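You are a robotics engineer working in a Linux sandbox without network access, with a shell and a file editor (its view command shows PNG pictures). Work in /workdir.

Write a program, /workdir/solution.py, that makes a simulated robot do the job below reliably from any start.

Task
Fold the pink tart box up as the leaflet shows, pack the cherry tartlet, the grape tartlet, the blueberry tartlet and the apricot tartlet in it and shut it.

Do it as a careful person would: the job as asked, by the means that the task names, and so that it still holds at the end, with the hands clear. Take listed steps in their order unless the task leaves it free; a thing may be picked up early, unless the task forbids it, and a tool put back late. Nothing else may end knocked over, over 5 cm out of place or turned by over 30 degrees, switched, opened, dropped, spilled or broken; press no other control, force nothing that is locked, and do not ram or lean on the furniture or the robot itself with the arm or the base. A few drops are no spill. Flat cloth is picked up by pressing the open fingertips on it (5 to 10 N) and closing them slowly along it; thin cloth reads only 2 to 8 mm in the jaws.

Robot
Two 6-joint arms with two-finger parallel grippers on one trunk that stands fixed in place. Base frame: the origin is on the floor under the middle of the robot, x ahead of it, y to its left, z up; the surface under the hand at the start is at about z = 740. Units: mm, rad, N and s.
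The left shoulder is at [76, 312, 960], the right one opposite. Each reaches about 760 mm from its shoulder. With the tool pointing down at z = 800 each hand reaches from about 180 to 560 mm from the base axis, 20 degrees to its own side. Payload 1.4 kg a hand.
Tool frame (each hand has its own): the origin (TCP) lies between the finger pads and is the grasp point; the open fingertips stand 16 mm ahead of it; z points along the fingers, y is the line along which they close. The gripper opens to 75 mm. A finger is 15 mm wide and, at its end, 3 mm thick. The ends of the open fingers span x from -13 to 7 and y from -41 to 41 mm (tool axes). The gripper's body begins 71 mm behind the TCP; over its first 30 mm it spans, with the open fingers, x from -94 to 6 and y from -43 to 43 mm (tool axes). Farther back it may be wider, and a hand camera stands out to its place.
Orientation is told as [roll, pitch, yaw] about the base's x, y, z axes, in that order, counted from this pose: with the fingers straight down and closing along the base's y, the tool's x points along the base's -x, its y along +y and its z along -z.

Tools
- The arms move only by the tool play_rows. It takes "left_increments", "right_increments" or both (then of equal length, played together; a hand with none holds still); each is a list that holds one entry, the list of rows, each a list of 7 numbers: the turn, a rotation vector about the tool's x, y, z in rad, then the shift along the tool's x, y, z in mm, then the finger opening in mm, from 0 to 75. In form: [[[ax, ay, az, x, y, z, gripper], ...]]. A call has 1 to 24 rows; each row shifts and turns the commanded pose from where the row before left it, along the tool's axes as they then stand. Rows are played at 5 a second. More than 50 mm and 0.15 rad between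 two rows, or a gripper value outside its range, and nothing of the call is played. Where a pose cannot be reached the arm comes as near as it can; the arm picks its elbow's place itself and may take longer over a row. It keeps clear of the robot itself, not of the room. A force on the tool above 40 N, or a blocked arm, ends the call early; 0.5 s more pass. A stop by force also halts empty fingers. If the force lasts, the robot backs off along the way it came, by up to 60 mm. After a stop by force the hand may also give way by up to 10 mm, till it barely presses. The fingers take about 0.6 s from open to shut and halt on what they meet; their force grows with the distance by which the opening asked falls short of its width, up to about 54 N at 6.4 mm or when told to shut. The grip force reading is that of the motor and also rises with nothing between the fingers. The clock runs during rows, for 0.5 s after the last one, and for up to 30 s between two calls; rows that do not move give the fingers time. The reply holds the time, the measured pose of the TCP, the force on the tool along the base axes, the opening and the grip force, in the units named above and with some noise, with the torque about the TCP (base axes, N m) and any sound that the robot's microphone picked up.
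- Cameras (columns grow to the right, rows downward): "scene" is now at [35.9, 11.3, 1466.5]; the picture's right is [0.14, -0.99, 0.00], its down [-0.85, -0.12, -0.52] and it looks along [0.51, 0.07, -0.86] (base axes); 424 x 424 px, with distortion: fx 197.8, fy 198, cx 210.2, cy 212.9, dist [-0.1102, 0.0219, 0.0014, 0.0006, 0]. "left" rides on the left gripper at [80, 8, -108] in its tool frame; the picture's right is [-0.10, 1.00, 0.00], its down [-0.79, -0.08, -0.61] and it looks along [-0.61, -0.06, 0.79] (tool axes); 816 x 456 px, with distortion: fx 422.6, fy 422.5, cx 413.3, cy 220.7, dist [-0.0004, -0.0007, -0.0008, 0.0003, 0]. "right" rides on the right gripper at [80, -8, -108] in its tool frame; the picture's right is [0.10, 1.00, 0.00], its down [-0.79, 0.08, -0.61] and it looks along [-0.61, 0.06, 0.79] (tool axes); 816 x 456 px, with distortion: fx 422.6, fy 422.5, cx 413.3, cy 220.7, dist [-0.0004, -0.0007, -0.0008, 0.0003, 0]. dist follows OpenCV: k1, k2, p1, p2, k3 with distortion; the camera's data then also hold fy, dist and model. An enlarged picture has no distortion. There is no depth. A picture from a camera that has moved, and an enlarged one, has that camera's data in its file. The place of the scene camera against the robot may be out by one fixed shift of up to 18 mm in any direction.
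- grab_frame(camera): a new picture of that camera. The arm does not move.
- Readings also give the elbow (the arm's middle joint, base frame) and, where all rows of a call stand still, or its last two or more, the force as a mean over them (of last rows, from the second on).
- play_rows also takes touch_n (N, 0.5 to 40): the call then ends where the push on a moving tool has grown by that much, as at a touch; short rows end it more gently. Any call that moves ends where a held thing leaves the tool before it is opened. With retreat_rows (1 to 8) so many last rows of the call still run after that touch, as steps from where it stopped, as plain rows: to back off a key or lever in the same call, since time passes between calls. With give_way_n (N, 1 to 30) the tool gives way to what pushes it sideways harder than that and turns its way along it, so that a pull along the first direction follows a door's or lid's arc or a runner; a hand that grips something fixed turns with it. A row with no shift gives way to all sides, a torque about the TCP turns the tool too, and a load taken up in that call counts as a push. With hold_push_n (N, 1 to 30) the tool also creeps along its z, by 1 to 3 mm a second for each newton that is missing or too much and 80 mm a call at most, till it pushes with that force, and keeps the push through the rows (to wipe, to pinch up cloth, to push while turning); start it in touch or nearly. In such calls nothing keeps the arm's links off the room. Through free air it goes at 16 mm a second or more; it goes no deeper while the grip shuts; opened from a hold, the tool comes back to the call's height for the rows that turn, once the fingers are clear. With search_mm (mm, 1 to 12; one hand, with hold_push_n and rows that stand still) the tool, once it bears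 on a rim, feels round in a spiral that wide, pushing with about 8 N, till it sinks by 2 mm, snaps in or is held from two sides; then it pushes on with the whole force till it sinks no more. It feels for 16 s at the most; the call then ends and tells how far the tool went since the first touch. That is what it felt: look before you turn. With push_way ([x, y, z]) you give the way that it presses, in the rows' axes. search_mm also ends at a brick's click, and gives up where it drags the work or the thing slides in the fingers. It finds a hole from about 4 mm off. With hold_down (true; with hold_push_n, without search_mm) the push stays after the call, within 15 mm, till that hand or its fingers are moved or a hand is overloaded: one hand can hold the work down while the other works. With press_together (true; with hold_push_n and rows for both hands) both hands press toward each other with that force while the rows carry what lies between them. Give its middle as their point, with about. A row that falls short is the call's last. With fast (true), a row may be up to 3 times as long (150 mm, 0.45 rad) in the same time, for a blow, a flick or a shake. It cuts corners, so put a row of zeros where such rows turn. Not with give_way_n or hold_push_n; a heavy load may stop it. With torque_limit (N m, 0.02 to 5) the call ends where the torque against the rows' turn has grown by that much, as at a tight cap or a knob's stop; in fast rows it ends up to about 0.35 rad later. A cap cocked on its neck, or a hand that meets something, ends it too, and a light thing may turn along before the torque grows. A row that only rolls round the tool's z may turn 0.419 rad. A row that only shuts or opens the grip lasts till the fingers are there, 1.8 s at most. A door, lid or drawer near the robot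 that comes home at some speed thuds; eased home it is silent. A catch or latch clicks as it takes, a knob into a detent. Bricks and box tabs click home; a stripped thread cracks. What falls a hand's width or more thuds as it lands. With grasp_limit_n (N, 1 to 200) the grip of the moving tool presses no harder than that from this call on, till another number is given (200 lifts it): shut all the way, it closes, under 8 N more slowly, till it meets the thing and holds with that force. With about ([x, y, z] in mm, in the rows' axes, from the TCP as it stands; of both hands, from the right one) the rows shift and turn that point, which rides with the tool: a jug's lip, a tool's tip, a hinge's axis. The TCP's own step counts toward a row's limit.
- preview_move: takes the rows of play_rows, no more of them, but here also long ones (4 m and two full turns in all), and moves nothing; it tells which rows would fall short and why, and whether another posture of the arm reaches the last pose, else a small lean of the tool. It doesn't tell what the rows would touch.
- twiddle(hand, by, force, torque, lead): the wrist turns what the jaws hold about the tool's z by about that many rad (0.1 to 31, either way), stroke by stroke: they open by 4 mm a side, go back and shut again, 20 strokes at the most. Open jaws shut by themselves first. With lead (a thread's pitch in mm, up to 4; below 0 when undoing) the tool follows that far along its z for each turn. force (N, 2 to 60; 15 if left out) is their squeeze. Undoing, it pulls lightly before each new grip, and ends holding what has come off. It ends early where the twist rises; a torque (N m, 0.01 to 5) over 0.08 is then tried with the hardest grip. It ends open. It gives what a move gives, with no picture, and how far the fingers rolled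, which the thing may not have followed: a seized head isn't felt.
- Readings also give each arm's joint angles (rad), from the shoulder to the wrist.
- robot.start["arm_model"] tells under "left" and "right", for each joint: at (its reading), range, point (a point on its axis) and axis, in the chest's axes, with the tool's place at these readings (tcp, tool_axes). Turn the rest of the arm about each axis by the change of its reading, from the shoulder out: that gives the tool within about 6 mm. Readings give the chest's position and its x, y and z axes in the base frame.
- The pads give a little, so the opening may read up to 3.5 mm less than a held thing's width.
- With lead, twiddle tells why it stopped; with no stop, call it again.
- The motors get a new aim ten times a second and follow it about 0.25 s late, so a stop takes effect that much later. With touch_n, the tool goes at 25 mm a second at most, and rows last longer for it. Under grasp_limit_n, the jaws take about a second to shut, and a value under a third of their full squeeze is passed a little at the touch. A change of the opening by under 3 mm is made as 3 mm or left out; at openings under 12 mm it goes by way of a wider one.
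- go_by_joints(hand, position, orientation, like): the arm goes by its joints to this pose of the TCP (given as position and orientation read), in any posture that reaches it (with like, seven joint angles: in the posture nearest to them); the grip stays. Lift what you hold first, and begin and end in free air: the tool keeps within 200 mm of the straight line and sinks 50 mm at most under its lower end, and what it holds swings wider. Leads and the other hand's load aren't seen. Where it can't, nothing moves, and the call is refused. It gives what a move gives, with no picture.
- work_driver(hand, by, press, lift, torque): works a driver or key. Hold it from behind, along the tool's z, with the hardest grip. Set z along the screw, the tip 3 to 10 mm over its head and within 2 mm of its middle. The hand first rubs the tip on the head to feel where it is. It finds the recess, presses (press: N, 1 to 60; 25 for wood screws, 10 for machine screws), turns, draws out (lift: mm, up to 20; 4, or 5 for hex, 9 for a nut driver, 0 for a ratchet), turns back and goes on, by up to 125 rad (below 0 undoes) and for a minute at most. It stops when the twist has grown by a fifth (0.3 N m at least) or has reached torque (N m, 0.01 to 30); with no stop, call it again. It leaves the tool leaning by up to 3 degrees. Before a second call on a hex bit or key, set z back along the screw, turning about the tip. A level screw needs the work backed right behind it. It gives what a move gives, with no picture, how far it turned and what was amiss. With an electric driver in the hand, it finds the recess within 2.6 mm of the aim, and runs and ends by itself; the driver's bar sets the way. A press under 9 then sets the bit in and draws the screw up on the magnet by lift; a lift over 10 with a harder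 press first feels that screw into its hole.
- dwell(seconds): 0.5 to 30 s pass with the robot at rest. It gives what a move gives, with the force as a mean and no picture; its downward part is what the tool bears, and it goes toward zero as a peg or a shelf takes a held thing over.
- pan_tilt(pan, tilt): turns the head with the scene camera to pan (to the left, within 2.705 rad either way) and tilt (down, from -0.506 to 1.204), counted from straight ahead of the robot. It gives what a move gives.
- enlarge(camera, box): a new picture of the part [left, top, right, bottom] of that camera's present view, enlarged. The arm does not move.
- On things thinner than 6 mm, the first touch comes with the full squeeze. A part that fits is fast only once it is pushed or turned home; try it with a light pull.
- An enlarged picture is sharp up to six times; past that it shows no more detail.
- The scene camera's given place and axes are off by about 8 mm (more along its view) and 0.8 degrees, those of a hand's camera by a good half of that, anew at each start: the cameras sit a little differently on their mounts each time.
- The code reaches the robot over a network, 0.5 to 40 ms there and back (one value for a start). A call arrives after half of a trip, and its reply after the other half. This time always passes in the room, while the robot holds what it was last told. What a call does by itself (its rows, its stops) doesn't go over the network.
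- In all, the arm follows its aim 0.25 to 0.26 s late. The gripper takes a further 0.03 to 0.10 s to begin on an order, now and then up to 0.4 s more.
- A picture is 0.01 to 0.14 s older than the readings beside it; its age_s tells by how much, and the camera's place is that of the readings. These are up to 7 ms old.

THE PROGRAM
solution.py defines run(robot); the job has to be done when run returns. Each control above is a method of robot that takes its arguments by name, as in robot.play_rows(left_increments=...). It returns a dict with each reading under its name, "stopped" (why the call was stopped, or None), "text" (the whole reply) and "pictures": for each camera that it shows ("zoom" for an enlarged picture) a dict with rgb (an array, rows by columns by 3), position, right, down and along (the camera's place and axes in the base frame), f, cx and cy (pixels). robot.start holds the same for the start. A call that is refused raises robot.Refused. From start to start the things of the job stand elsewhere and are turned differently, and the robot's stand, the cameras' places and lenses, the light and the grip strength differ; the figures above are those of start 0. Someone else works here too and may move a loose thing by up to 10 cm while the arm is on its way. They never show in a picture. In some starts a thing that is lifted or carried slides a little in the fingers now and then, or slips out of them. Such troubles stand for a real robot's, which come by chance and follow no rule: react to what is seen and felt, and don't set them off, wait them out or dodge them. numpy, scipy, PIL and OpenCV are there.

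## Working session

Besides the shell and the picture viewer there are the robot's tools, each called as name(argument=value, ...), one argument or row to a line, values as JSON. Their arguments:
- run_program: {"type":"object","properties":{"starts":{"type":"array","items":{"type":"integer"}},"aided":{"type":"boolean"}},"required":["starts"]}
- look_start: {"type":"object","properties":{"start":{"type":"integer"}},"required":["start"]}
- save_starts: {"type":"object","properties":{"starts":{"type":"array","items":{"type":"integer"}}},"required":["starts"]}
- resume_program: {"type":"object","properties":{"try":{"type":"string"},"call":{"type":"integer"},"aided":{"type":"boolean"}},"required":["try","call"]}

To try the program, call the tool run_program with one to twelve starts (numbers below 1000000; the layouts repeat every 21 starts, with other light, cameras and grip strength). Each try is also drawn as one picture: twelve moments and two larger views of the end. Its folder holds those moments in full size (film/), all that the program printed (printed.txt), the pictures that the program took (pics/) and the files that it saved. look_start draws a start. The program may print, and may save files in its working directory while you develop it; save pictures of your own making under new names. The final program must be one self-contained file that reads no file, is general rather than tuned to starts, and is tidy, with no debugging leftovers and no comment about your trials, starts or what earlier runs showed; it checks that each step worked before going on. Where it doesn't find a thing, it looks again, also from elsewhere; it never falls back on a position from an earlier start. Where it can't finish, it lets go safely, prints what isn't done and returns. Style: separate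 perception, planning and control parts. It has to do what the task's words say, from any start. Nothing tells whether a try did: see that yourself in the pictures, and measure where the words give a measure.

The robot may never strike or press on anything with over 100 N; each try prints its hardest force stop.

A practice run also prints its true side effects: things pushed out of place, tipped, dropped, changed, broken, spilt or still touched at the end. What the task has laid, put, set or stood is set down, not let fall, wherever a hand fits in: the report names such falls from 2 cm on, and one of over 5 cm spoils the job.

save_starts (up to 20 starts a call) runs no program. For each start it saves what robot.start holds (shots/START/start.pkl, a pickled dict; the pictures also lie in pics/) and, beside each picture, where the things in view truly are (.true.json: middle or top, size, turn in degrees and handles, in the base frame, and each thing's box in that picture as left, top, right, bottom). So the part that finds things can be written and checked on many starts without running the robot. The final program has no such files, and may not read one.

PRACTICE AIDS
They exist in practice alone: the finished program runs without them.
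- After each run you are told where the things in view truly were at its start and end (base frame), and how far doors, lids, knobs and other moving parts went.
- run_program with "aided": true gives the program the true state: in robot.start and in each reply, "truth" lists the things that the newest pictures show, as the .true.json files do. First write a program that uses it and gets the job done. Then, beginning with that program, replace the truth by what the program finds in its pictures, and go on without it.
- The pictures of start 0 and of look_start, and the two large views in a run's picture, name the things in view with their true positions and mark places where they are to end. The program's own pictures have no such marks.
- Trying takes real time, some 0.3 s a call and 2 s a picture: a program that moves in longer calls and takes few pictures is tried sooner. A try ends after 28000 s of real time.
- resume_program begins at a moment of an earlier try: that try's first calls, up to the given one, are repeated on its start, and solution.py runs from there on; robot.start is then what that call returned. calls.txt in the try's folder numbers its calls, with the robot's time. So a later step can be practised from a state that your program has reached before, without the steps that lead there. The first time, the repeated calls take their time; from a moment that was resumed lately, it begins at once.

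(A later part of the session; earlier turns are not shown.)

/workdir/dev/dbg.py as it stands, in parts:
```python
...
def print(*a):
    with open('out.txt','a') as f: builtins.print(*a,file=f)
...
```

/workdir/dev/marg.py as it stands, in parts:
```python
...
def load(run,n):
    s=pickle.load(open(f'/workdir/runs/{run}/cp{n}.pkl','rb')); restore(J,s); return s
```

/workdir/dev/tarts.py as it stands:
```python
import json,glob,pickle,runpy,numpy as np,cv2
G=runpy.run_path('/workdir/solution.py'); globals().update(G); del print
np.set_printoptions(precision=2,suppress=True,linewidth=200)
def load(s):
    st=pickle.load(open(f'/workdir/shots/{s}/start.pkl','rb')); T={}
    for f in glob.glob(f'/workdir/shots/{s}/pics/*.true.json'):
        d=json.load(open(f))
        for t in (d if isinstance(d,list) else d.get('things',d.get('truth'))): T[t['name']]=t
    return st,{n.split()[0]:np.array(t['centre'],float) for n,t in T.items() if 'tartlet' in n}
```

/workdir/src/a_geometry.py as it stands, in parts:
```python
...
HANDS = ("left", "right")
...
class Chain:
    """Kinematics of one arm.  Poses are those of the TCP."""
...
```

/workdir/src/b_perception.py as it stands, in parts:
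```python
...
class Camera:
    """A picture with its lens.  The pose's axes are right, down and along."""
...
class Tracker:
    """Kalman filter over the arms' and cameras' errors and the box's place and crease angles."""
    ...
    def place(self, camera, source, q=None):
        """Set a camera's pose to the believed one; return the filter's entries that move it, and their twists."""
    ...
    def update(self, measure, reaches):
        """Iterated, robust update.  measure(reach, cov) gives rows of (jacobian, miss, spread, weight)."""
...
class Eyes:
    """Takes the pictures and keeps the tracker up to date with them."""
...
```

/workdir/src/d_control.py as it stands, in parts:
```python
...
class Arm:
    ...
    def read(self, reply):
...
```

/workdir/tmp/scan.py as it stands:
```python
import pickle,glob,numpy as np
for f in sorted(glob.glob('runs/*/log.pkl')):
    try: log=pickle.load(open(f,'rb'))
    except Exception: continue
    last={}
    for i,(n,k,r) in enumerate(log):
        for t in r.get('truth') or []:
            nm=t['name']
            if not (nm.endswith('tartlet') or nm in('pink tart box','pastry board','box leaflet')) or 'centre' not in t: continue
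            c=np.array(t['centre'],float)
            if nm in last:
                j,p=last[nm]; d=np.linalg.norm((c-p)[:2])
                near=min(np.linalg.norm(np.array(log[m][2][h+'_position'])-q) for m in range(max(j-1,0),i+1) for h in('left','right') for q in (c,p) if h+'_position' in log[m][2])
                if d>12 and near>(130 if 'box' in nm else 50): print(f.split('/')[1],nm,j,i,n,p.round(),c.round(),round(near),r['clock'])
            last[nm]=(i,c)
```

```bash
cd /workdir && cat src/b_perception.py
```

```text
# ======================================================================================
# Perception
# ======================================================================================

class Camera:
    """A picture with its lens.  The pose's axes are right, down and along."""

    def __init__(self, picture):
        self.rgb = np.asarray(picture["rgb"])
        self.focal = vec(picture["f"], picture.get("fy") or picture["f"])
        self.centre = vec(picture["cx"], picture["cy"])
        dist = picture.get("dist")
        self.dist = np.zeros(5) if dist is None else vec(*dist)
        self.given = pose(axes(picture["along"], picture["right"]), picture["position"])
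        self.pose = self.given

    def project(self, points):
        local = (points - self.pose[:3, 3]) @ self.pose[:3, :3]
        depth = np.maximum(local[..., 2], 1.0)
        x, y = local[..., 0] / depth, local[..., 1] / depth
        k1, k2, p1, p2, k3 = self.dist
        r2 = np.minimum(x * x + y * y, 4.0)
        gain = 1 + r2 * (k1 + r2 * (k2 + r2 * k3))
        bent = np.stack([x * gain + 2 * p1 * x * y + p2 * (r2 + 2 * x * x),
                         y * gain + p1 * (r2 + 2 * y * y) + 2 * p2 * x * y], -1)
        return bent * self.focal + self.centre

    def slopes(self, points):
        """Pixels per mm of each point's motion along x, y and z."""
        at = self.project(points)
        return np.stack([self.project(points + 0.1 * axis) - at for axis in np.eye(3)], -1) / 0.1

    def shows(self, pixels, border=3):
        height, width = self.rgb.shape[:2]
        return ((pixels > border) & (pixels < vec(width, height) - 1 - border)).all(-1)


def sample(image, pixels, order=1):
    return map_coordinates(image, [pixels[..., 1], pixels[..., 0]], order=order, mode="nearest")


def image_normals(slopes, tangents, outward):
    along = unit(np.einsum("nij,nj->ni", slopes, tangents))
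    normals = along[:, ::-1] * [1, -1]
    return normals * np.sign((normals * np.einsum("nij,nj->ni", slopes, outward)).sum(1))[:, None]


def find_drops(image, pixels, normals, reach, blocked=None):
    """Along each normal, within its reach: where the image falls most steeply, and by how much."""
    steps = np.arange(-np.ceil(reach.max()) - 1.5, np.ceil(reach.max()) + 1.6, 0.5)
    lines = pixels[:, None] + normals[:, None] * steps[:, None]
    beside = 1.5 * normals[:, None, ::-1] * [1, -1]
    profile = (sample(image, lines - beside) + sample(image, lines) + sample(image, lines + beside)) / 3
    drops, steps = profile[:, :-4] - profile[:, 4:], steps[2:-2]
    if blocked is not None:
        drops = drops * (1 - sample(blocked, lines[:, 2:-2], 0))
    favour = np.clip(1 - 0.5 * (steps / (reach[:, None] + 0.5)) ** 2, 0, 1) * (np.abs(steps) <= reach[:, None])
    best = np.clip((drops * favour).argmax(1), 1, len(steps) - 2)
    before, peak, after = (drops[np.arange(len(best)), best + k] for k in (-1, 0, 1))
    shift = np.clip(0.5 * (before - after) / np.minimum(before - 2 * peak + after, -1e-6), -1, 1)
    return steps[best] + 0.5 * shift, np.where(peak >= np.maximum(before, after), peak, 0.0)


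def points_along(a, b, spacing, inset=1.5):
    length = np.linalg.norm(b - a)
    count = int((length - 2 * inset) / spacing + 0.6)
    shares = (inset + (np.arange(count) + 0.5) / max(count, 1) * (length - 2 * inset)) / length
    return a + shares[:, None] * (b - a)


def make_edge_points():
    """Points on the blank's cut edges and creases: place, direction, outward normal, panel, edge, kind."""
    rows = []

    def add(name, a, b, outward, crease):
        for point in points_along(a, b, 5.0):
            rows.append((*point, CARD / 2, *unit(b - a), 0, *outward, 0, list(PANELS).index(name), add.edge, crease))
        add.edge += 1

    add.edge = 0
    for panel in PANELS.values():
        for a, b in panel.cuts:
            normal = unit(b - a)[::-1] * [1, -1]
            add(panel.name, a, b, normal * np.sign(normal @ (a - panel.middle)), 0)
        if panel.parent:
            a, b = (vec(*p, 0) - panel.pivot for p in panel.outline[[0, -1]])
            a, b = (panel.pivot[:2] + panel.axis[:2] * (p @ panel.axis) for p in (a, b))
            normal = panel.axis[1::-1] * [1, -1]
            add(panel.name, a, b, normal * np.sign(normal @ (a - panel.middle)), 1)
    for slot in SLOTS:
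        for a, b in zip(slot, slot[1:]):
            add("base", a, b, unit(slot[:4].mean(0) - (a + b) / 2), 0)
    rows = np.array(rows)
    return rows[:, :3], rows[:, 3:6], rows[:, 6:9], rows[:, 9].astype(int), rows[:, 10].astype(int), rows[:, 11] > 0


EDGE_AT, EDGE_ALONG, EDGE_OUT, EDGE_PANEL, EDGE_ID, EDGE_IS_CREASE = make_edge_points()
MOVED_BY = np.array([[hinge in lineage(name) for hinge in HINGES] for name in PANELS])
PARENT_OF = np.array([list(PANELS).index(panel.parent or "base") for panel in PANELS.values()])


def moved_by(creases):
    """Which panels these creases move."""
    return MOVED_BY[:, [HINGES.index(crease) for crease in creases]].any(1)


def panels_hit(poses, eye, points):
    """For each panel and sight line: how far behind the point the line meets the panel (nan: not at all)."""
    behind = np.full((len(PANELS), len(points)), np.nan)
    for i, (name, panel) in enumerate(PANELS.items()):
        rotation, origin = poses[name][:3, :3], poses[name][:3, 3]
        start, ends = (eye - origin) @ rotation, (points - origin) @ rotation
        ways = unit(ends - start)
        travel = (CARD / 2 - start[2]) / np.where(np.abs(ways[:, 2]) < 1e-6, 1e-6, ways[:, 2])
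        hit = (panel.outside(start + ways * travel[:, None]) < 0) & (travel > 0)
        behind[i, hit] = (travel - np.linalg.norm(ends - start, axis=1))[hit]
    return behind


def visible_edges(poses, eye):
    """The box's edge points that an eye sees with card on their inner side and something else outside."""
    placed = np.array(list(poses.values()))
    rotations = placed[EDGE_PANEL, :3, :3]
    points = np.einsum("nij,nj->ni", rotations, EDGE_AT) + placed[EDGE_PANEL, :3, 3]
    along, outward = (np.einsum("nij,nj->ni", rotations, v) for v in (EDGE_ALONG, EDGE_OUT))
    view = unit(eye - points)
    facing = (rotations[:, :, 2] * view).sum(1)
    cut_shows = ((outward * view).sum(1) > 0.15) & ~EDGE_IS_CREASE
    across = unit(cross(along, view))
    across *= np.sign((across * outward).sum(1))[:, None]
    parent_inward = np.einsum("nij,nj->ni", placed[PARENT_OF[EDGE_PANEL], :3, :3], EDGE_OUT)
    on_skyline = (parent_inward * across).sum(1) < 0.05
    points = points + CARD / 2 * np.where(EDGE_IS_CREASE[:, None], across, np.sign(facing)[:, None] * rotations[:, :, 2])
    own = np.arange(len(PANELS))[:, None] == EDGE_PANEL
    before = np.where(own, np.nan, panels_hit(poses, eye, points - 1.5 * across))
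    beyond = np.where(own, np.nan, panels_hit(poses, eye, points + 2.0 * across))
    hidden = (before < -2.5).any(0) | (beyond < -2.5).any(0)
    against_card = (beyond > -2.5).any(0)
    usable = (np.abs(facing) > 0.2) & ~hidden & (cut_shows | ~against_card) & (on_skyline | ~EDGE_IS_CREASE)
    return np.flatnonzero(usable), points[usable], along[usable], across[usable]


def finger_edges(opening):
    """Points, directions and outward normals of the fingers' outline as their own camera sees it."""
    pieces = [((6.5, 2.36, 13.3), (6.5, 6.37, -9.3), 8, EY), ((6.5, 6.97, -12.3), (6.5, 23.56, -52), 10, EY),
              ((6.5, 0.9, 14.26), (6.5, 2.1, 14.26), 3, EZ)]
    if opening > 50:
        pieces += [((-8.68, 0, 12.26), (-19.25, 0, 0.1), 5, -EY), ((-20.25, 0, -1.9), (-42.23, 0, -35), 8, -EY)]
    rows = [np.r_[(point + EY * opening / 2) * side, np.subtract(b, a) * side, outward * side]
            for side in (vec(1, 1, 1), vec(1, -1, 1)) for a, b, count, outward in pieces
            for point in np.linspace(a, b, count)]
    return np.split(np.array(rows), 3, axis=1)


def card_brightness(rgb):
    """An image in which the pink card is brighter than the table, its own cut edges and the robot."""
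    rgb = rgb.astype(np.float32)
    return cv2.GaussianBlur(rgb[..., 2] - 0.45 * rgb[..., 1], (0, 0), 0.8)


def robot_shapes(tool, joints, opening):
    """Convex pieces that enclose one arm, as (corners, padding)."""
    def block(xs, ys, zs):
        return apply(tool, [(x, y, z) for x in xs for y in ys for z in zs])

    shapes = [(block((-94, 6), (-48, 48), (-101, -60)), 3), (apply(tool, [(-44, 0, -95), (-44, 0, -175)]), 35),
              (apply(tool, [(-20, 0, -125), (80, 0, -120)]), 14), (apply(tool, [(80, 0, -110)]), 24),
              (joints[4:6], 50), (joints[3:5], 55), (joints[2:4], 50), (joints[1:3], 55)]
    for s in (1, -1):
        finger = [(7, 0, 15), (-8, 0, 15), (7, 3, 15), (-8, 3, 15), (7, 0, -62), (7, 27, -62), (-70, 0, -62), (-70, 27, -62)]
        shapes.append((apply(tool, (finger + EY * opening / 2) * [1, s, 1]), 2))
    return shapes


def paint_shapes(camera, shapes):
    mask = np.zeros(camera.rgb.shape[:2], np.uint8)
    for corners, padding in shapes:
        cloud = (corners[:, None] + padding * np.vstack([np.eye(3), -np.eye(3), unit(np.indices((2, 2, 2)).reshape(3, -1).T - 0.5)])).reshape(-1, 3)
        depth = (cloud - camera.pose[:3, 3]) @ camera.pose[:3, 2]
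        if (depth > 15).sum() >= 3:
            pixels = np.clip(camera.project(cloud[depth > 15]), -8000, 8000).astype(np.int32)
            cv2.fillConvexPoly(mask, cv2.convexHull(pixels), 1)
    return mask


def top_pixels(camera, corner, size, scale, height=TABLE):
    """Where a level grid lies in the picture: its rows run along x from the corner, its columns along y."""
    grid = np.indices((size[0] // scale, size[1] // scale)).transpose(1, 2, 0) * scale + corner
    return camera.project(np.dstack([grid, np.full(grid.shape[:2], height)])).astype(np.float32)


def top_view(camera, pixels):
    return cv2.remap(camera.rgb, pixels[..., 0], pixels[..., 1], cv2.INTER_LINEAR).astype(np.float32)


def find_blank(camera):
    """Place and turn of the flat blank on the table, and how well a pink patch there has its shape (up to 1)."""
    corner, scale, half = vec(-250, -1000), 4, 95
    view = top_view(camera, top_pixels(camera, corner, (1300, 2000), scale))
    pinkness = np.log(view + 8) @ np.float32([1, -2, 1])
    masks = [(pinkness > level).astype(np.float32) for level in (0.0, 0.07, 0.15)]
    found = []
    for yaw in np.radians(np.arange(-180, 180, 4)):
        shape = np.zeros((2 * half + 1, 2 * half + 1), np.float32)
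        for panel in PANELS.values():
            cv2.fillPoly(shape, [np.round(panel.outline @ turn(EZ * yaw)[:2, :2].T / scale + half).astype(np.int32)[:, ::-1]], 1)
        ring = cv2.dilate(shape, np.ones((13, 13))) - shape
        for mask in masks:
            _, score, _, (column, row) = cv2.minMaxLoc(cv2.matchTemplate(mask, shape / shape.sum() - ring / ring.sum(), cv2.TM_CCORR))
            found.append((score, *(corner + scale * (vec(row, column) + half)), yaw))
    score, *place = max(found)
    return place, score


OUTLINE_DEPTH = 4.0
FILLINGS = vec((0.82, 0.18, 1.0), (0.02, 0.78, 0.48), (0.18, 0.0, 1.0), (0.28, 0.93, 0.1))
FILLING_SPREADS = vec((0.17, 0.1, 0.3), (0.08, 0.12, 0.15), (0.1, 0.13, 0.3), (0.1, 0.17, 0.06))


def find_tartlets(camera, blocked, middle, span):
    """For each kind of tartlet that shows within a span of a place: where the middle of its rim is.

    A tartlet is a ring of crust; its kind is told by the redness, yellowness and roughness of what fills it.
    """
    scale, height, corner = 2, TABLE + BOARD + TART_HEIGHT - OUTLINE_DEPTH, middle[:2] - span
    pixels = top_pixels(camera, corner, (2 * span, 2 * span), scale, height)
    red, green, blue = np.log(top_view(camera, pixels) + 12).transpose(2, 0, 1)
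    shown = (camera.shows(pixels) & (sample(blocked, pixels, 0) == 0)).astype(np.float32)
    x, y = scale * (np.indices((37, 37)) - 18)
    radius, sector = np.hypot(x, y), np.floor(np.arctan2(y, x) / (np.pi / 4)) % 8

    def mean(image, where):
        return cv2.filter2D(image, -1, (where / where.sum()).astype(np.float32))

    crust = np.clip(red - blue, 0, 1.1)
    rims = np.array([mean(crust, (sector == k) & (abs(radius - 23.5) < 2.5)) for k in range(8)])
    around = np.array([mean(np.maximum(crust, 0.8 * (1 - shown)), (sector == k) & (abs(radius - 33) < 2.5)) for k in range(8)])
    roundness = np.sort(rims - around, 0)[3:6].mean(0) - np.maximum(0.7 - np.sort(rims, 0)[1], 0) - (mean(shown, radius < 24) < 0.8)
    roughness = np.abs(green - cv2.GaussianBlur(green, (0, 0), 2))
    filling = np.dstack([mean(image, radius < 15) for image in (red - green, green - blue, 2 * roughness)])
    scores = np.array([np.minimum(roundness, 0.2 + 0.3 * roundness) - 0.04 * np.linalg.norm((filling - usual) / spread, axis=2)
                       for usual, spread in zip(FILLINGS, FILLING_SPREADS)])
    found, grid = {}, corner + scale * np.indices(roundness.shape).transpose(1, 2, 0)
    while scores.max() > 0.06:
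        kind, row, column = np.unravel_index(scores.argmax(), scores.shape)
        place, share = fit_tartlet(camera, blocked, vec(*grid[row, column], height), vec(10, 10, 6))
        if share > 0.45:
            found[TARTLETS[kind]], scores[kind] = place + EZ * OUTLINE_DEPTH, -1
        scores[:, np.linalg.norm(grid - grid[row, column], axis=2) < (45 if share > 0.45 else 12)] = -1
    return found


def fit_tartlet(camera, blocked, guess, doubt):
    """The middle of a tartlet's rim from its outline, and the share of that outline that fits."""
    rgb = camera.rgb.astype(np.float32)
    image = cv2.GaussianBlur(100 * np.log((rgb[..., 0] + 40) / (rgb[..., 2] + 40)), (0, 0), 1.0)
    angles = np.linspace(0, 2 * np.pi, 90, endpoint=False)
    outward = np.c_[np.cos(angles), np.sin(angles), 0 * angles]
    place, share = np.array(guess, float), 0.0
    for reach in (12, 9, 6, 4, 3, 3):
        points = place + TART_RADIUS * outward
        pixels = camera.project(points)
        wall_shows = (unit(camera.pose[:3, 3] - points) * (outward - TART_TAPER * EZ)).sum(1) > 0
        seen = camera.shows(pixels) & (sample(blocked, pixels, 0) == 0) & ~wall_shows
        if seen.sum() < 15:
            return place, 0.0
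        slopes = camera.slopes(points[seen])
        normals = image_normals(slopes, cross(EZ, outward[seen]), outward[seen])
        pull = np.einsum("ni,nij->nj", normals, slopes)
        size = np.linalg.norm(pull, axis=1)
        miss, drop = find_drops(image, pixels[seen], normals, reach * np.linalg.norm(pull[:, :2], axis=1), blocked)
        pull, miss, step = pull / size[:, None], miss / size, np.zeros(3)
        for _ in range(4):
            weights = (drop > 6) * 0.5 / (1 + ((miss - pull @ step) / max(2, reach / 2)) ** 2) ** 2
            step = np.linalg.solve(np.diag(doubt ** -2.0) + pull.T @ (pull * weights[:, None]),
                                   pull.T @ (weights * miss) - (place - guess) / doubt ** 2)
        place, share = place + step, ((drop > 6) & (np.abs(miss - pull @ step) < 1.6)).mean()
    return place, share


WOBBLE = vec(0.0015, 0.0015, 0.002, 0.003, 0.003, 0.003)
WOBBLE_REACH = 0.8


class Tracker:
    """Kalman filter over the arms' and cameras' errors and the box's place and crease angles."""

    def __init__(self, chains):
        self.chains = chains
        spreads = {"head": [12] * 3 + [0.012] * 3, "box": [20, 20, 0.1, 0.0005, 0.0005, 0.05], "creases": [0.002] * len(HINGES)}
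        for hand in HANDS:
            spreads.update({(hand, "joints"): [0.03] * 6, (hand, "wobble"): WOBBLE,
                            (hand, "base"): [8, 8, 5, 0.015, 0.015, 0.002], (hand, "mount"): [4] * 3 + [0.007] * 3})
        ends = np.cumsum([len(spread) for spread in spreads.values()])
        self.part = {key: np.arange(end - len(spread), end) for (key, spread), end in zip(spreads.items(), ends)}
        self.cov = np.diag(np.concatenate(list(spreads.values())) ** 2)
        self.x = np.zeros(len(self.cov))
        self.x[self.part["box"][2]] = TABLE
        self.seen_at = {hand: np.zeros(6) for hand in HANDS}

    def get(self, *key):
        return self.x[self.part[key if len(key) > 1 else key[0]]]

    # ---- what is believed ----

    def box(self):
        values = self.get("box")
        return pose(turn(EZ * values[5]) @ turn([*values[3:5], 0]), values[:3])

    def angles(self):
        return dict(zip(HINGES, self.get("creases")))

    def panels(self):
        return fold(self.box(), self.angles())

    def arm_errors(self, hand, q):
        """The arm's true base pose, and what to add to its joint readings near posture q."""
        base = self.get(hand, "base")
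        lasting = np.exp(-np.linalg.norm(q - self.seen_at[hand]) / WOBBLE_REACH)
        return (pose(position=base[:3]) @ turn_about(self.chains[hand].points[0], base[3:]),
                self.get(hand, "joints") + lasting * self.get(hand, "wobble"))

    def links(self, hand, q):
        base, offsets = self.arm_errors(hand, q)
        tool, points, directions = self.chains[hand].links(q + offsets)
        return base @ tool, apply(base, points), directions @ base[:3, :3].T

    def solve(self, hand, goal, near):
        """Joint readings at which the tool truly stands at a pose, and the miss."""
        base, offsets = self.arm_errors(hand, near)
        q, miss = self.chains[hand].solve(np.linalg.inv(base) @ goal, near + offsets)
        return q - self.arm_errors(hand, q - offsets)[1], miss

    def mount(self, hand):
        s = 1 if hand == "left" else -1
        error = self.get(hand, "mount")
        return pose(turn(error[3:]) @ axes((-0.609, -0.06 * s, 0.791), (-0.097 * s, 0.995, 0)), vec(80, 8 * s, -108) + error[:3])

    def place(self, camera, source, q=None):
        """Set a camera's pose to the believed one; return the filter's entries that move it, and their twists."""
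        if source == "head":
            error = self.get("head")
            camera.pose = pose(position=error[:3]) @ turn_about(camera.given[:3, 3], error[3:]) @ camera.given
            return self.part["head"], rigid_twists(camera.pose[:3, 3])
        tool, points, directions = self.links(source, q)
        camera.pose = tool @ self.mount(source)
        joints = hinge_twist(points, directions)
        return (np.concatenate([self.part[source, key] for key in ("joints", "wobble", "base", "mount")]),
                np.vstack([joints, joints, rigid_twists(points[0]), rigid_twists(camera.pose[:3, 3], tool[:3, :3])]))

    # ---- what has been done ----

    def reset(self, index, value, spread):
        self.x[index] = value
        self.cov[index, :] = self.cov[:, index] = 0
        self.cov[index, index] = np.square(spread)

    def expect(self, crease, angle, spread):
        self.reset(self.part["creases"][HINGES.index(crease)], angle, spread)

    def box_may_move(self, shift, twist, by=(0, 0, 0)):
        index = self.part["box"][[0, 1, 5]]
        self.x[index] += by
        self.cov[index, index] += np.square([shift, shift, twist])

    def arm_moved(self, hand, q):
        lasting = np.exp(-np.linalg.norm(q - self.seen_at[hand]) / WOBBLE_REACH) * 0.9
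        index = self.part[hand, "wobble"]
        self.x[index] *= lasting
        self.cov[index, :] *= lasting
        self.cov[:, index] *= lasting
        self.cov[index, index] += (1 - lasting ** 2) * WOBBLE ** 2
        self.seen_at[hand] = q.copy()

    # ---- what is seen ----

    def update(self, measure, reaches):
        """Iterated, robust update.  measure(reach, cov) gives rows of (jacobian, miss, spread, weight)."""
        prior, information = self.x.copy(), np.linalg.inv(self.cov)
        total = information
        for reach in reaches:
            jacobian, miss, spread, weight = measure(reach)
            step = np.zeros_like(prior)
            for scale in (max(1.0, reach / 2), max(1.0, reach / 4), max(1.0, reach / 8)):
                left = (miss - jacobian @ step) / spread
                weights = weight / (spread * scale) ** 2 / (1 + (left / (1.5 * scale)) ** 2) ** 2
                total = information + jacobian.T @ (jacobian * weights[:, None])
                step = np.linalg.solve(total, jacobian.T @ (weights * miss) - information @ (self.x - prior))
            self.x = self.x + step
        self.cov = np.linalg.inv(total)
        self.cov = (self.cov + self.cov.T) / 2
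        return np.abs(miss - jacobian @ step) < 2.5 * spread

    def see_fingers(self, camera, hand, opening):
        """Find how the hand's camera sits from the outline of its own fingers."""
        darkness = -cv2.GaussianBlur(camera.rgb.astype(np.float32).mean(2), (0, 0), 0.7)
        points, along, outward = finger_edges(opening)

        def measure(reach):
            camera.pose = self.mount(hand)
            slopes = camera.slopes(points)
            normals = image_normals(slopes, along, outward)
            miss, drop = find_drops(darkness, camera.project(points), normals, np.full(len(points), reach))
            pull = np.einsum("ni,nij->nj", normals, slopes)
            jacobian = np.zeros((len(points), len(self.x)))
            jacobian[:, self.part[hand, "mount"]] = -np.hstack([pull, cross(points, pull)]) @ rigid_twists(camera.pose[:3, 3]).T
            return jacobian, miss, np.full(len(points), 0.5), 0.5 * (drop > 15)

        return self.update(measure, (35, 25, 15, 8, 4, 2, 2)).mean()

    def edges_in_view(self, camera, poses, blocked, panels):
        """Of the chosen panels' edge points that the camera sees: index, place, pixel, normal, slopes and depth."""
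        index, points, along, outward = visible_edges(poses, camera.pose[:3, 3])
        pixels = camera.project(points)
        depth = (points - camera.pose[:3, 3]) @ camera.pose[:3, 2]
        keep = panels[EDGE_PANEL[index]] & camera.shows(pixels) & (depth > 30) & (sample(blocked, pixels, 0) == 0)
        slopes = camera.slopes(points[keep])
        return index[keep], points[keep], pixels[keep], image_normals(slopes, along[keep], outward[keep]), slopes, depth[keep]

    def choose(self, camera, blocked, candidates):
        """Of several settings of some creases, the one whose edges the picture bears out best, and how well."""
        image, scores = card_brightness(camera.rgb), []
        for candidate in candidates:
            poses = fold(self.box(), {**self.angles(), **candidate})
            index, _, pixels, normals, _, depth = self.edges_in_view(camera, poses, blocked, moved_by(candidate))
            drop = find_drops(image, pixels, normals, 0.8 + 0.7 * camera.focal[0] / depth, blocked)[1] if len(index) else depth
            scores.append((np.minimum(drop / 14, 1) - 0.4).sum())
        self.last_scores = np.array(scores)
        best = np.convolve(scores, [0.25, 0.5, 0.25], "same").argmax()
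        return candidates[best], scores[best]

    def see_box(self, camera, source, q, blocked, ignore=()):
        """Fit the box's edges in a picture.  Returns the share and number of the edge points in view that fit."""
        image = card_brightness(camera.rgb)
        doubt = self.cov.copy()
        last = {}

        def measure(reach):
            entries, twists = self.place(camera, source, q)
            poses = self.panels()
            index, points, pixels, normals, slopes, depth = self.edges_in_view(camera, poses, blocked, ~moved_by(ignore))
            jacobian = np.zeros((len(index), len(self.x)))
            if len(index) == 0:
                last.update(index=index, found=np.zeros(0, bool), pixels=pixels, normals=pixels, miss=depth)
                return jacobian, depth, depth, depth
            pull = np.einsum("ni,nij->nj", normals, slopes)
            lines = np.hstack([pull, cross(points, pull)])
            creases = np.array([hinge_twist(apply(poses[name], PANELS[name].pivot), poses[name][:3, :3] @ PANELS[name].axis)
                                for name in HINGES])
            jacobian[:, entries] = -lines @ twists.T
            jacobian[:, self.part["box"]] = lines @ rigid_twists(poses["base"][:3, 3]).T
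            jacobian[:, self.part["creases"]] = lines @ creases.T * MOVED_BY[EDGE_PANEL[index]]
            spread = np.hypot(0.4, np.where(EDGE_IS_CREASE[index], 0.6, 0.25) * camera.focal[0] / depth)
            unsure = np.sqrt(np.einsum("ni,ij,nj->n", jacobian, doubt, jacobian))
            miss, drop = find_drops(image, pixels, normals, np.minimum(3 * unsure + 3 * spread, reach + spread), blocked)
            found = drop > 6
            crowd = np.bincount(EDGE_ID[index], found)[EDGE_ID[index]]
            last.update(index=index, found=found, pixels=pixels, normals=normals, miss=miss)
            return jacobian, miss, spread, found / (1 + crowd / 4)

        fits = self.update(measure, (70, 45, 30, 20, 12, 7, 4, 2, 2)) & last["found"]
        self.place(camera, source, q)
        self.last_fit = dict(last, fits=fits)
        return fits.sum() / max(len(fits), 1), fits.sum()


class Eyes:
    """Takes the pictures and keeps the tracker up to date with them."""

    def __init__(self, robot, arms, tracker):
        self.robot, self.arms, self.tracker = robot, arms, tracker
        self.wide = None

    def turn_head(self, point):
        self.robot.pan_tilt(pan=float(np.arctan2(point[1], point[0])), tilt=1.05)

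    def wide_view(self):
        self.wide = Camera(self.robot.grab_frame(camera="scene")["pictures"]["scene"])
        self.tracker.place(self.wide, "head")
        return self.wide

    def see_blank(self):
        """Find the flat blank anew.  Returns whether it was found."""
        place, score = find_blank(self.wide_view())
        if score < 0.45:
            return False
        self.tracker.reset(self.tracker.part["box"][[0, 1, 5]], place, [15, 15, 0.05])
        self.look_from_head((0, -70, 0), 300)
        return self.look_from_head((0, 20, 0))[0] > 0.5

    def zoom(self, point, radius):
        """The head's enlarged view of what lies within a radius of a point."""
        half = max(36, radius * self.wide.focal[0] / ((point - self.wide.pose[:3, 3]) @ self.wide.pose[:3, 2]))
        middle = np.clip(self.wide.project(point), half, len(self.wide.rgb) - 1 - half)
        box = [int(v) for v in (*(middle - half), *(middle + half))]
        camera = Camera(self.robot.enlarge(camera="scene", box=box)["pictures"]["zoom"])
        self.tracker.place(camera, "head")
        return camera

    def hand_view(self, hand):
        camera = Camera(self.robot.grab_frame(camera=hand)["pictures"][hand])
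        self.tracker.arm_moved(hand, self.arms[hand].q)
        self.tracker.place(camera, hand, self.arms[hand].q)
        return camera

    def robot_mask(self, camera, source):
        shapes = []
        for hand, arm in self.arms.items():
            own = robot_shapes(*self.tracker.links(hand, arm.q)[:2], arm.opening)
            shapes += own if hand != source else own[:1] + own[-2:]
        return paint_shapes(camera, shapes)

    def fit(self, camera, source, candidates=()):
        """Update the box from a picture.  Candidates are possible settings of creases whose angles are open."""
        tracker, q = self.tracker, None if source == "head" else self.arms[source].q
        blocked = self.robot_mask(camera, source)
        if candidates:
            doubt = tracker.cov.copy()
            tracker.see_box(camera, source, q, blocked, ignore=candidates[0])
            tracker.cov = doubt
            for crease, angle in tracker.choose(camera, blocked, candidates)[0].items():
                tracker.expect(crease, angle, 0.04)
        return tracker.see_box(camera, source, q, blocked)

    def look(self, hand, candidates=()):
        return self.fit(self.hand_view(hand), hand, candidates)

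    def look_from_head(self, point=(0, 0, 0), radius=190, candidates=()):
        return self.fit(self.zoom(apply(self.tracker.box(), point), radius), "head", candidates)

    def see_tartlets(self, middle, span, with_box=False):
        camera = self.hand_view("left")
        if with_box:
            self.fit(camera, "left")
        return find_tartlets(camera, self.robot_mask(camera, "left"), middle, span)

    def check_mount(self, hand):
        camera = self.hand_view(hand)
        self.tracker.see_fingers(camera, hand, self.arms[hand].opening)
        self.tracker.place(camera, hand, self.arms[hand].q)
        return self.fit(camera, hand)
```

```bash
cd /workdir && sed -i 's/for i,(n,k,r) in enumerate(log):/if not log or len(log[0])!=3 or not isinstance(log[0][2],dict): continue\n    for i,(n,k,r) in enumerate(log):/' tmp/scan.py && python3 tmp/scan.py 2>&1 | cut -c1-150 | awk '{c[$1]++; if(c[$1]<=2) print}' | head -40; ls runs/*/look*.pkl | wc -l; du -sh runs; df -h /workdir | tail -1; grep -lis "moved\|someone" runs/*/printed.txt runs/*/calls.txt | head
```

```text
Traceback (most recent call last):
  File "/workdir/tmp/scan.py", line 14, in <module>
    near=min(np.linalg.norm(np.array(log[m][2][h+'_position'])-q) for m in range(max(j-1,0),i+1) for h in('left','right') for q in (c,p) if h+'_positi
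ValueError: min() iterable argument is empty
1921
3.9G	runs
/dev/vda        252G  5.5G   76G   7% /
runs/004_start0/printed.txt
runs/005_start0/printed.txt
```

```bash
cd /workdir && sed -i "s/near=min(\(.*\))$/near=min([\1]+[9999])/" tmp/scan.py && python3 tmp/scan.py 2>&1 | cut -c1-150 | awk '{c[$1]++; if(c[$1]<=2) print}' | head -30; python3 - <<'E'
import pickle
log=pickle.load(open('/workdir/runs/067_start5/log.pkl','rb'))
print([ (n,[k for k in r if k!='truth']) for n,k,r in log if n=='grab_frame'][0])
E
```

```text
017_start7 pink tart box 65 66 play_rows [ 350. -192.  742.] [ 344. -156.  742.] 305 109.7
026_start12 pink tart box 214 215 play_rows [ 351. -181.  742.] [ 353. -160.  742.] 288 402.1
026_start6 pink tart box 226 227 play_rows [ 354. -180.  742.] [ 356. -157.  742.] 286 435.8
027_start10 pink tart box 60 61 play_rows [ 380. -178.  742.] [ 397. -179.  742.] 223 91.1
027_start10 pink tart box 61 62 play_rows [ 397. -179.  742.] [ 410. -181.  742.] 223 93.4
027_start3 pink tart box 18 19 play_rows [ 409. -192.  742.] [ 392. -190.  742.] 253 27.7
034_start12 pink tart box 159 160 play_rows [ 399. -179.  742.] [ 408. -193.  742.] 142 278.7
061_start12 cherry tartlet 101 102 play_rows [406. -88. 753.] [ 402. -110.  753.] 105 967.1
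061_start12 grape tartlet 101 102 play_rows [343. -91. 753.] [ 339. -110.  753.] 85 967.1
064_start0 grape tartlet 220 221 play_rows [415.  98. 762.] [411.  77. 762.] 70 407.3
064_start9 pink tart box 116 117 play_rows [ 405. -199.  742.] [ 406. -211.  742.] 134 237.1
064_start9 pink tart box 394 395 play_rows [ 378. -210.  742.] [ 373. -224.  741.] 151 690.7
065_start1 cherry tartlet 642 643 play_rows [ 412. -100.  753.] [423. -74. 753.] 72 956.4
065_start1 grape tartlet 642 643 play_rows [353. -99. 753.] [364. -75. 753.] 63 956.4
065_start6 cherry tartlet 665 666 play_rows [415. -88. 753.] [435. -65. 753.] 79 1022.6
065_start6 grape tartlet 665 666 play_rows [354. -82. 753.] [374. -61. 753.] 66 1022.6
066_start19 blueberry tartlet 584 585 play_rows [322. 202. 762.] [320. 111. 762.] 74 885.3
('grab_frame', ['stopped', 'taken'])
```

```bash
cd /workdir && cat tmp/t2.py | head -20; grep -E "look#|^== CP" runs/067_start5/out.txt | awk '/^==/{print $3,$5; next}{printf "%s%s:%s/%s ", $1,$2,$3,$4}' | sed 's/look#//g' | cut -c1-330
```

```text
exec(open('dev/tarts.py').read())
L=pickle.load(open('runs/061_start12/log.pkl','rb'))
from scipy.spatial.transform import Rotation as Ro
for kind,a,b in (('cherry',504,511),('grape',534,540),('blueberry',563,572),('apricot',581,588)):
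    for n in range(a,b):
        name,k,r=L[n-464]
        if name!='play_rows': continue
        t={t['name']:t for t in r.get('truth') or []}; u=t.get(kind+' tartlet'); bx=t.get('pink tart box')
        R=Ro.from_euler('xyz',r['left_orientation']).as_matrix()@POINTING_DOWN
        print(kind[0],n,len(k['left_increments'][0]),round(r['clock'],1),np.round(r['left_position']),'g',r['left_opening'],r['left_grip_force'],u and ((np.array(u['centre'])+9*EZ-r['left_position'])@R).round(),u and u['tilt'],bx and bx['centre'][:2],r['stopped'] or '',r.get('heard',''))
for n in (508,538,567,585):
    d=pickle.load(open(f'runs/061_start12/look0{n}.pkl','rb')); cam=Camera.__new__(Camera); cam.__dict__.update(d['cam']); cam.rgb=cv2.imdecode(cam.rgb,1)
    ch={}
    for h in HANDS: ch[h]=Chain.__new__(Chain); ch[h].__dict__.update(d['chains'][h])
    T=Tracker(ch); T.__dict__.update(d['T']); q=d['arms']['left']['q']; T.place(cam,'left',q); tool,j,_=T.links('left',q)
    own=robot_shapes(tool,j,d['arms']['left']['opening']); bl=paint_shapes(cam,own[:1]+own[-2:])
    for g in (PAD,PAD+[0,0,10]):
        p,sh=fit_tartlet(cam,bl,apply(tool,g),vec(6,6,6)); print(n,apply(np.linalg.inv(tool),p),sh)
5h:0.93/315 6h:0.89/251 8r:0.88/155 10r:0.91/116 12r:0.98/122 15r:0.89/73 21h:0.95/357 22h:0.87/253 28h:0.94/358 29h:0.86/249 31l:0.94/191 33l:0.91/167 35l:0.91/168 37l:0.77/133 37 prep
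41r:0.92/102 48r:0.93/105 58r:0.96/107 68r:0.91/106 70r:0.93/95 77r:0.93/97 87r:0.87/89 97r:0.74/77 107r:0.64/68 117r:0.67/70 118 sides
123r:0.60/38 146r:0.43/48 148r:0.65/36 176r:0.00/0 178r:0.00/0 198r:0.74/34 200 sides2
206l:0.64/25 222l:0.56/5 232l:0.67/87 248l:0.53/70 251 ears
258l:0.76/125 282l:0.63/98 282 pre
286l:0.48/30 318l:0.39/20 318 roll
321r:0.64/41 328 rim
334r:0.44/50 350r:0.47/50 352r:0.66/49 368r:0.70/46 368 bears
371r:0.89/54 378r:0.92/56 388r:0.95/56 397r:0.95/37 404r:0.70/43 406r:0.88/51 413r:0.92/54 420r:0.95/58 430r:0.98/54 440r:0.77/41 450r:0.81/43 460r:0.82/45 467r:0.91/31 474r:0.88/36 474 wings
476r:0.63/50 483r:0.39/35 493r:0.62/50 503r:0.53/49 503 flap
507r:0.83/39 530r:0.24/23 530 carry
538r:0.36/66 539 near
555l:0.28/22 565l:0.29/26 579l:0.62/61 588l:0.48/45 604l:0.39/29 614l:0.42/26 632l:0.38/25 641l:0.51/45 641 pack
643l:0.40/37 672l:0.79/61 672 lower
678l:0.65/80 695 tuck
711l:0.74/57 711 press
```

```bash
cd /workdir && cat > dev/sheet.py <<'E'
import sys,glob,cv2,numpy as np
# sheet.py cols scale files...
cols,sc=int(sys.argv[1]),float(sys.argv[2]); ims=[]
for f in sys.argv[3:]:
    im=cv2.imread(f); w,h=int(816*sc),int(456*sc); k=min(w/im.shape[1],h/im.shape[0]); im=cv2.resize(im,None,fx=k,fy=k,interpolation=cv2.INTER_AREA)
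    o=np.zeros((h,w,3),np.uint8); o[:im.shape[0],:im.shape[1]]=im[:h,:w]
    cv2.putText(o,f.split('/')[-1][:-4],(3,12),0,0.42,(0,255,255),1); ims.append(o)
while len(ims)%cols: ims.append(ims[0]*0)
cv2.imwrite('/workdir/tmp/a.png',np.vstack([np.hstack(ims[i:i+cols]) for i in range(0,len(ims),cols)]))
E
ls runs/067_start5/o0*.jpg | awk 'NR>8 && NR%4==0' | head -20 | xargs python3 dev/sheet.py 4 0.47
```

```text
(no output)
```

View /workdir/tmp/a.png

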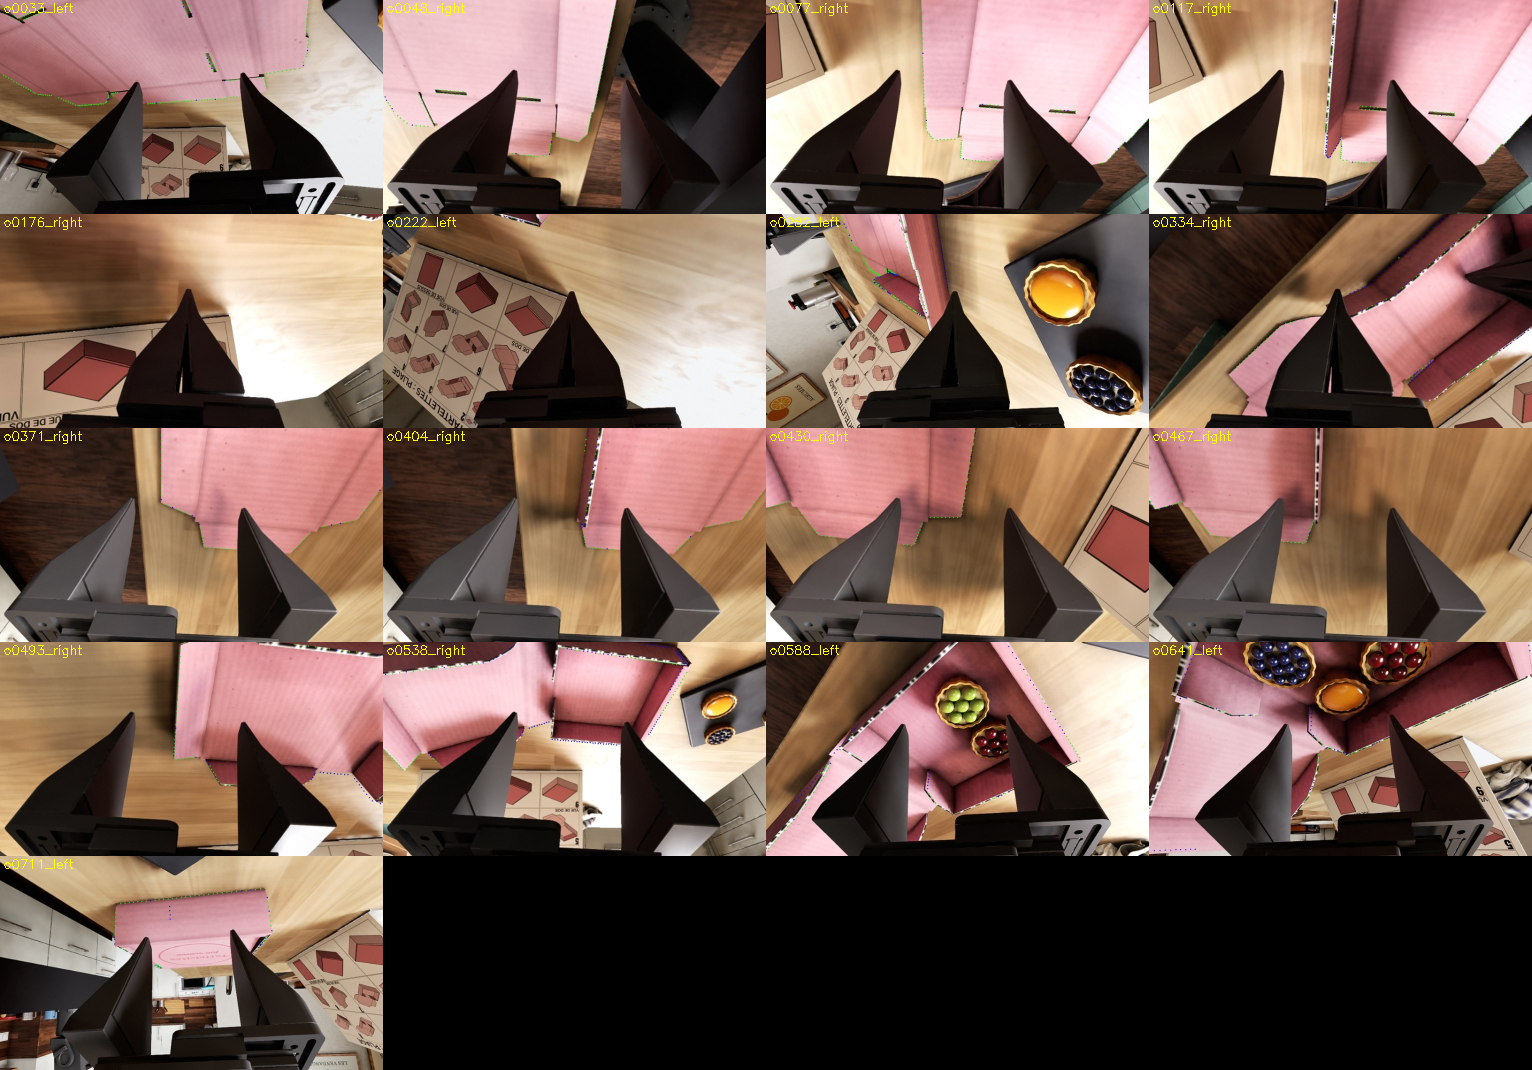

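```bash
cd /workdir && cat > dev/looks.py <<'E'
"""offline access to the saved looks"""
import sys,runpy,pickle,glob,time,numpy as np,cv2,re
src=''.join(open(f).read() for f in sorted(glob.glob('/workdir/src/[a-z]_*.py')))
exec(compile(src,'src','exec'))
np.set_printoptions(precision=2,suppress=True,linewidth=200)
class A: pass
def load(f):
    d=pickle.load(open(f,'rb')); cam=Camera.__new__(Camera); cam.__dict__.update(d['cam']); cam.rgb=cv2.imdecode(cam.rgb,1)
    ch={}; arms={}
    for h in HANDS:
        ch[h]=Chain.__new__(Chain); ch[h].__dict__.update(d['chains'][h]); arms[h]=A(); arms[h].__dict__.update(d['arms'][h])
    T=Tracker(ch); T.__dict__.update(d['T']); E=Eyes(None,arms,T); s=d['source']
    T.place(cam,s,None if s=='head' else arms[s].q)
    return d,cam,T,E
def sheet(ims,cols,sc,out='a'):
    o=[]
    for t,im in ims:
        w,h=int(816*sc),int(456*sc); k=min(w/im.shape[1],h/im.shape[0]); im=cv2.resize(im,None,fx=k,fy=k,interpolation=cv2.INTER_AREA)
        p=np.zeros((h,w,3),np.uint8); p[:im.shape[0],:im.shape[1]]=(im if im.ndim==3 else im[...,None])[:h,:w]
        cv2.putText(p,t,(3,12),0,0.42,(255,255,0),1); o.append(p)
    while len(o)%cols: o.append(o[0]*0)
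    cv2.imwrite(f'/workdir/tmp/{out}.png',np.vstack([np.hstack(o[i:i+cols]) for i in range(0,len(o),cols)])[...,::-1])
E
cat > tmp/v.py <<'E'
exec(open('dev/looks.py').read())
ims=[]
for f in ['067_start5/look0117','067_start5/look0588','067_start2/look0021','067_start13/look0417','067_start18/look0348','066_start19/look0508','065_start1/look0033','067_start4/look0384']:
    d,cam,T,E=load(f'runs/{f}.pkl') if glob.glob(f'runs/{f}.pkl') else load(sorted(glob.glob(f'runs/{f[:-1]}*.pkl'))[0])
    r=cam.rgb.astype(np.float32); M=r@np.float32([1,-2,1])
    ims+=[(f,cam.rgb),('',np.clip(M*2+70,0,255).astype(np.uint8))]
sheet(ims,4,0.47)
E
python3 tmp/v.py
```

```text
(no output)
```

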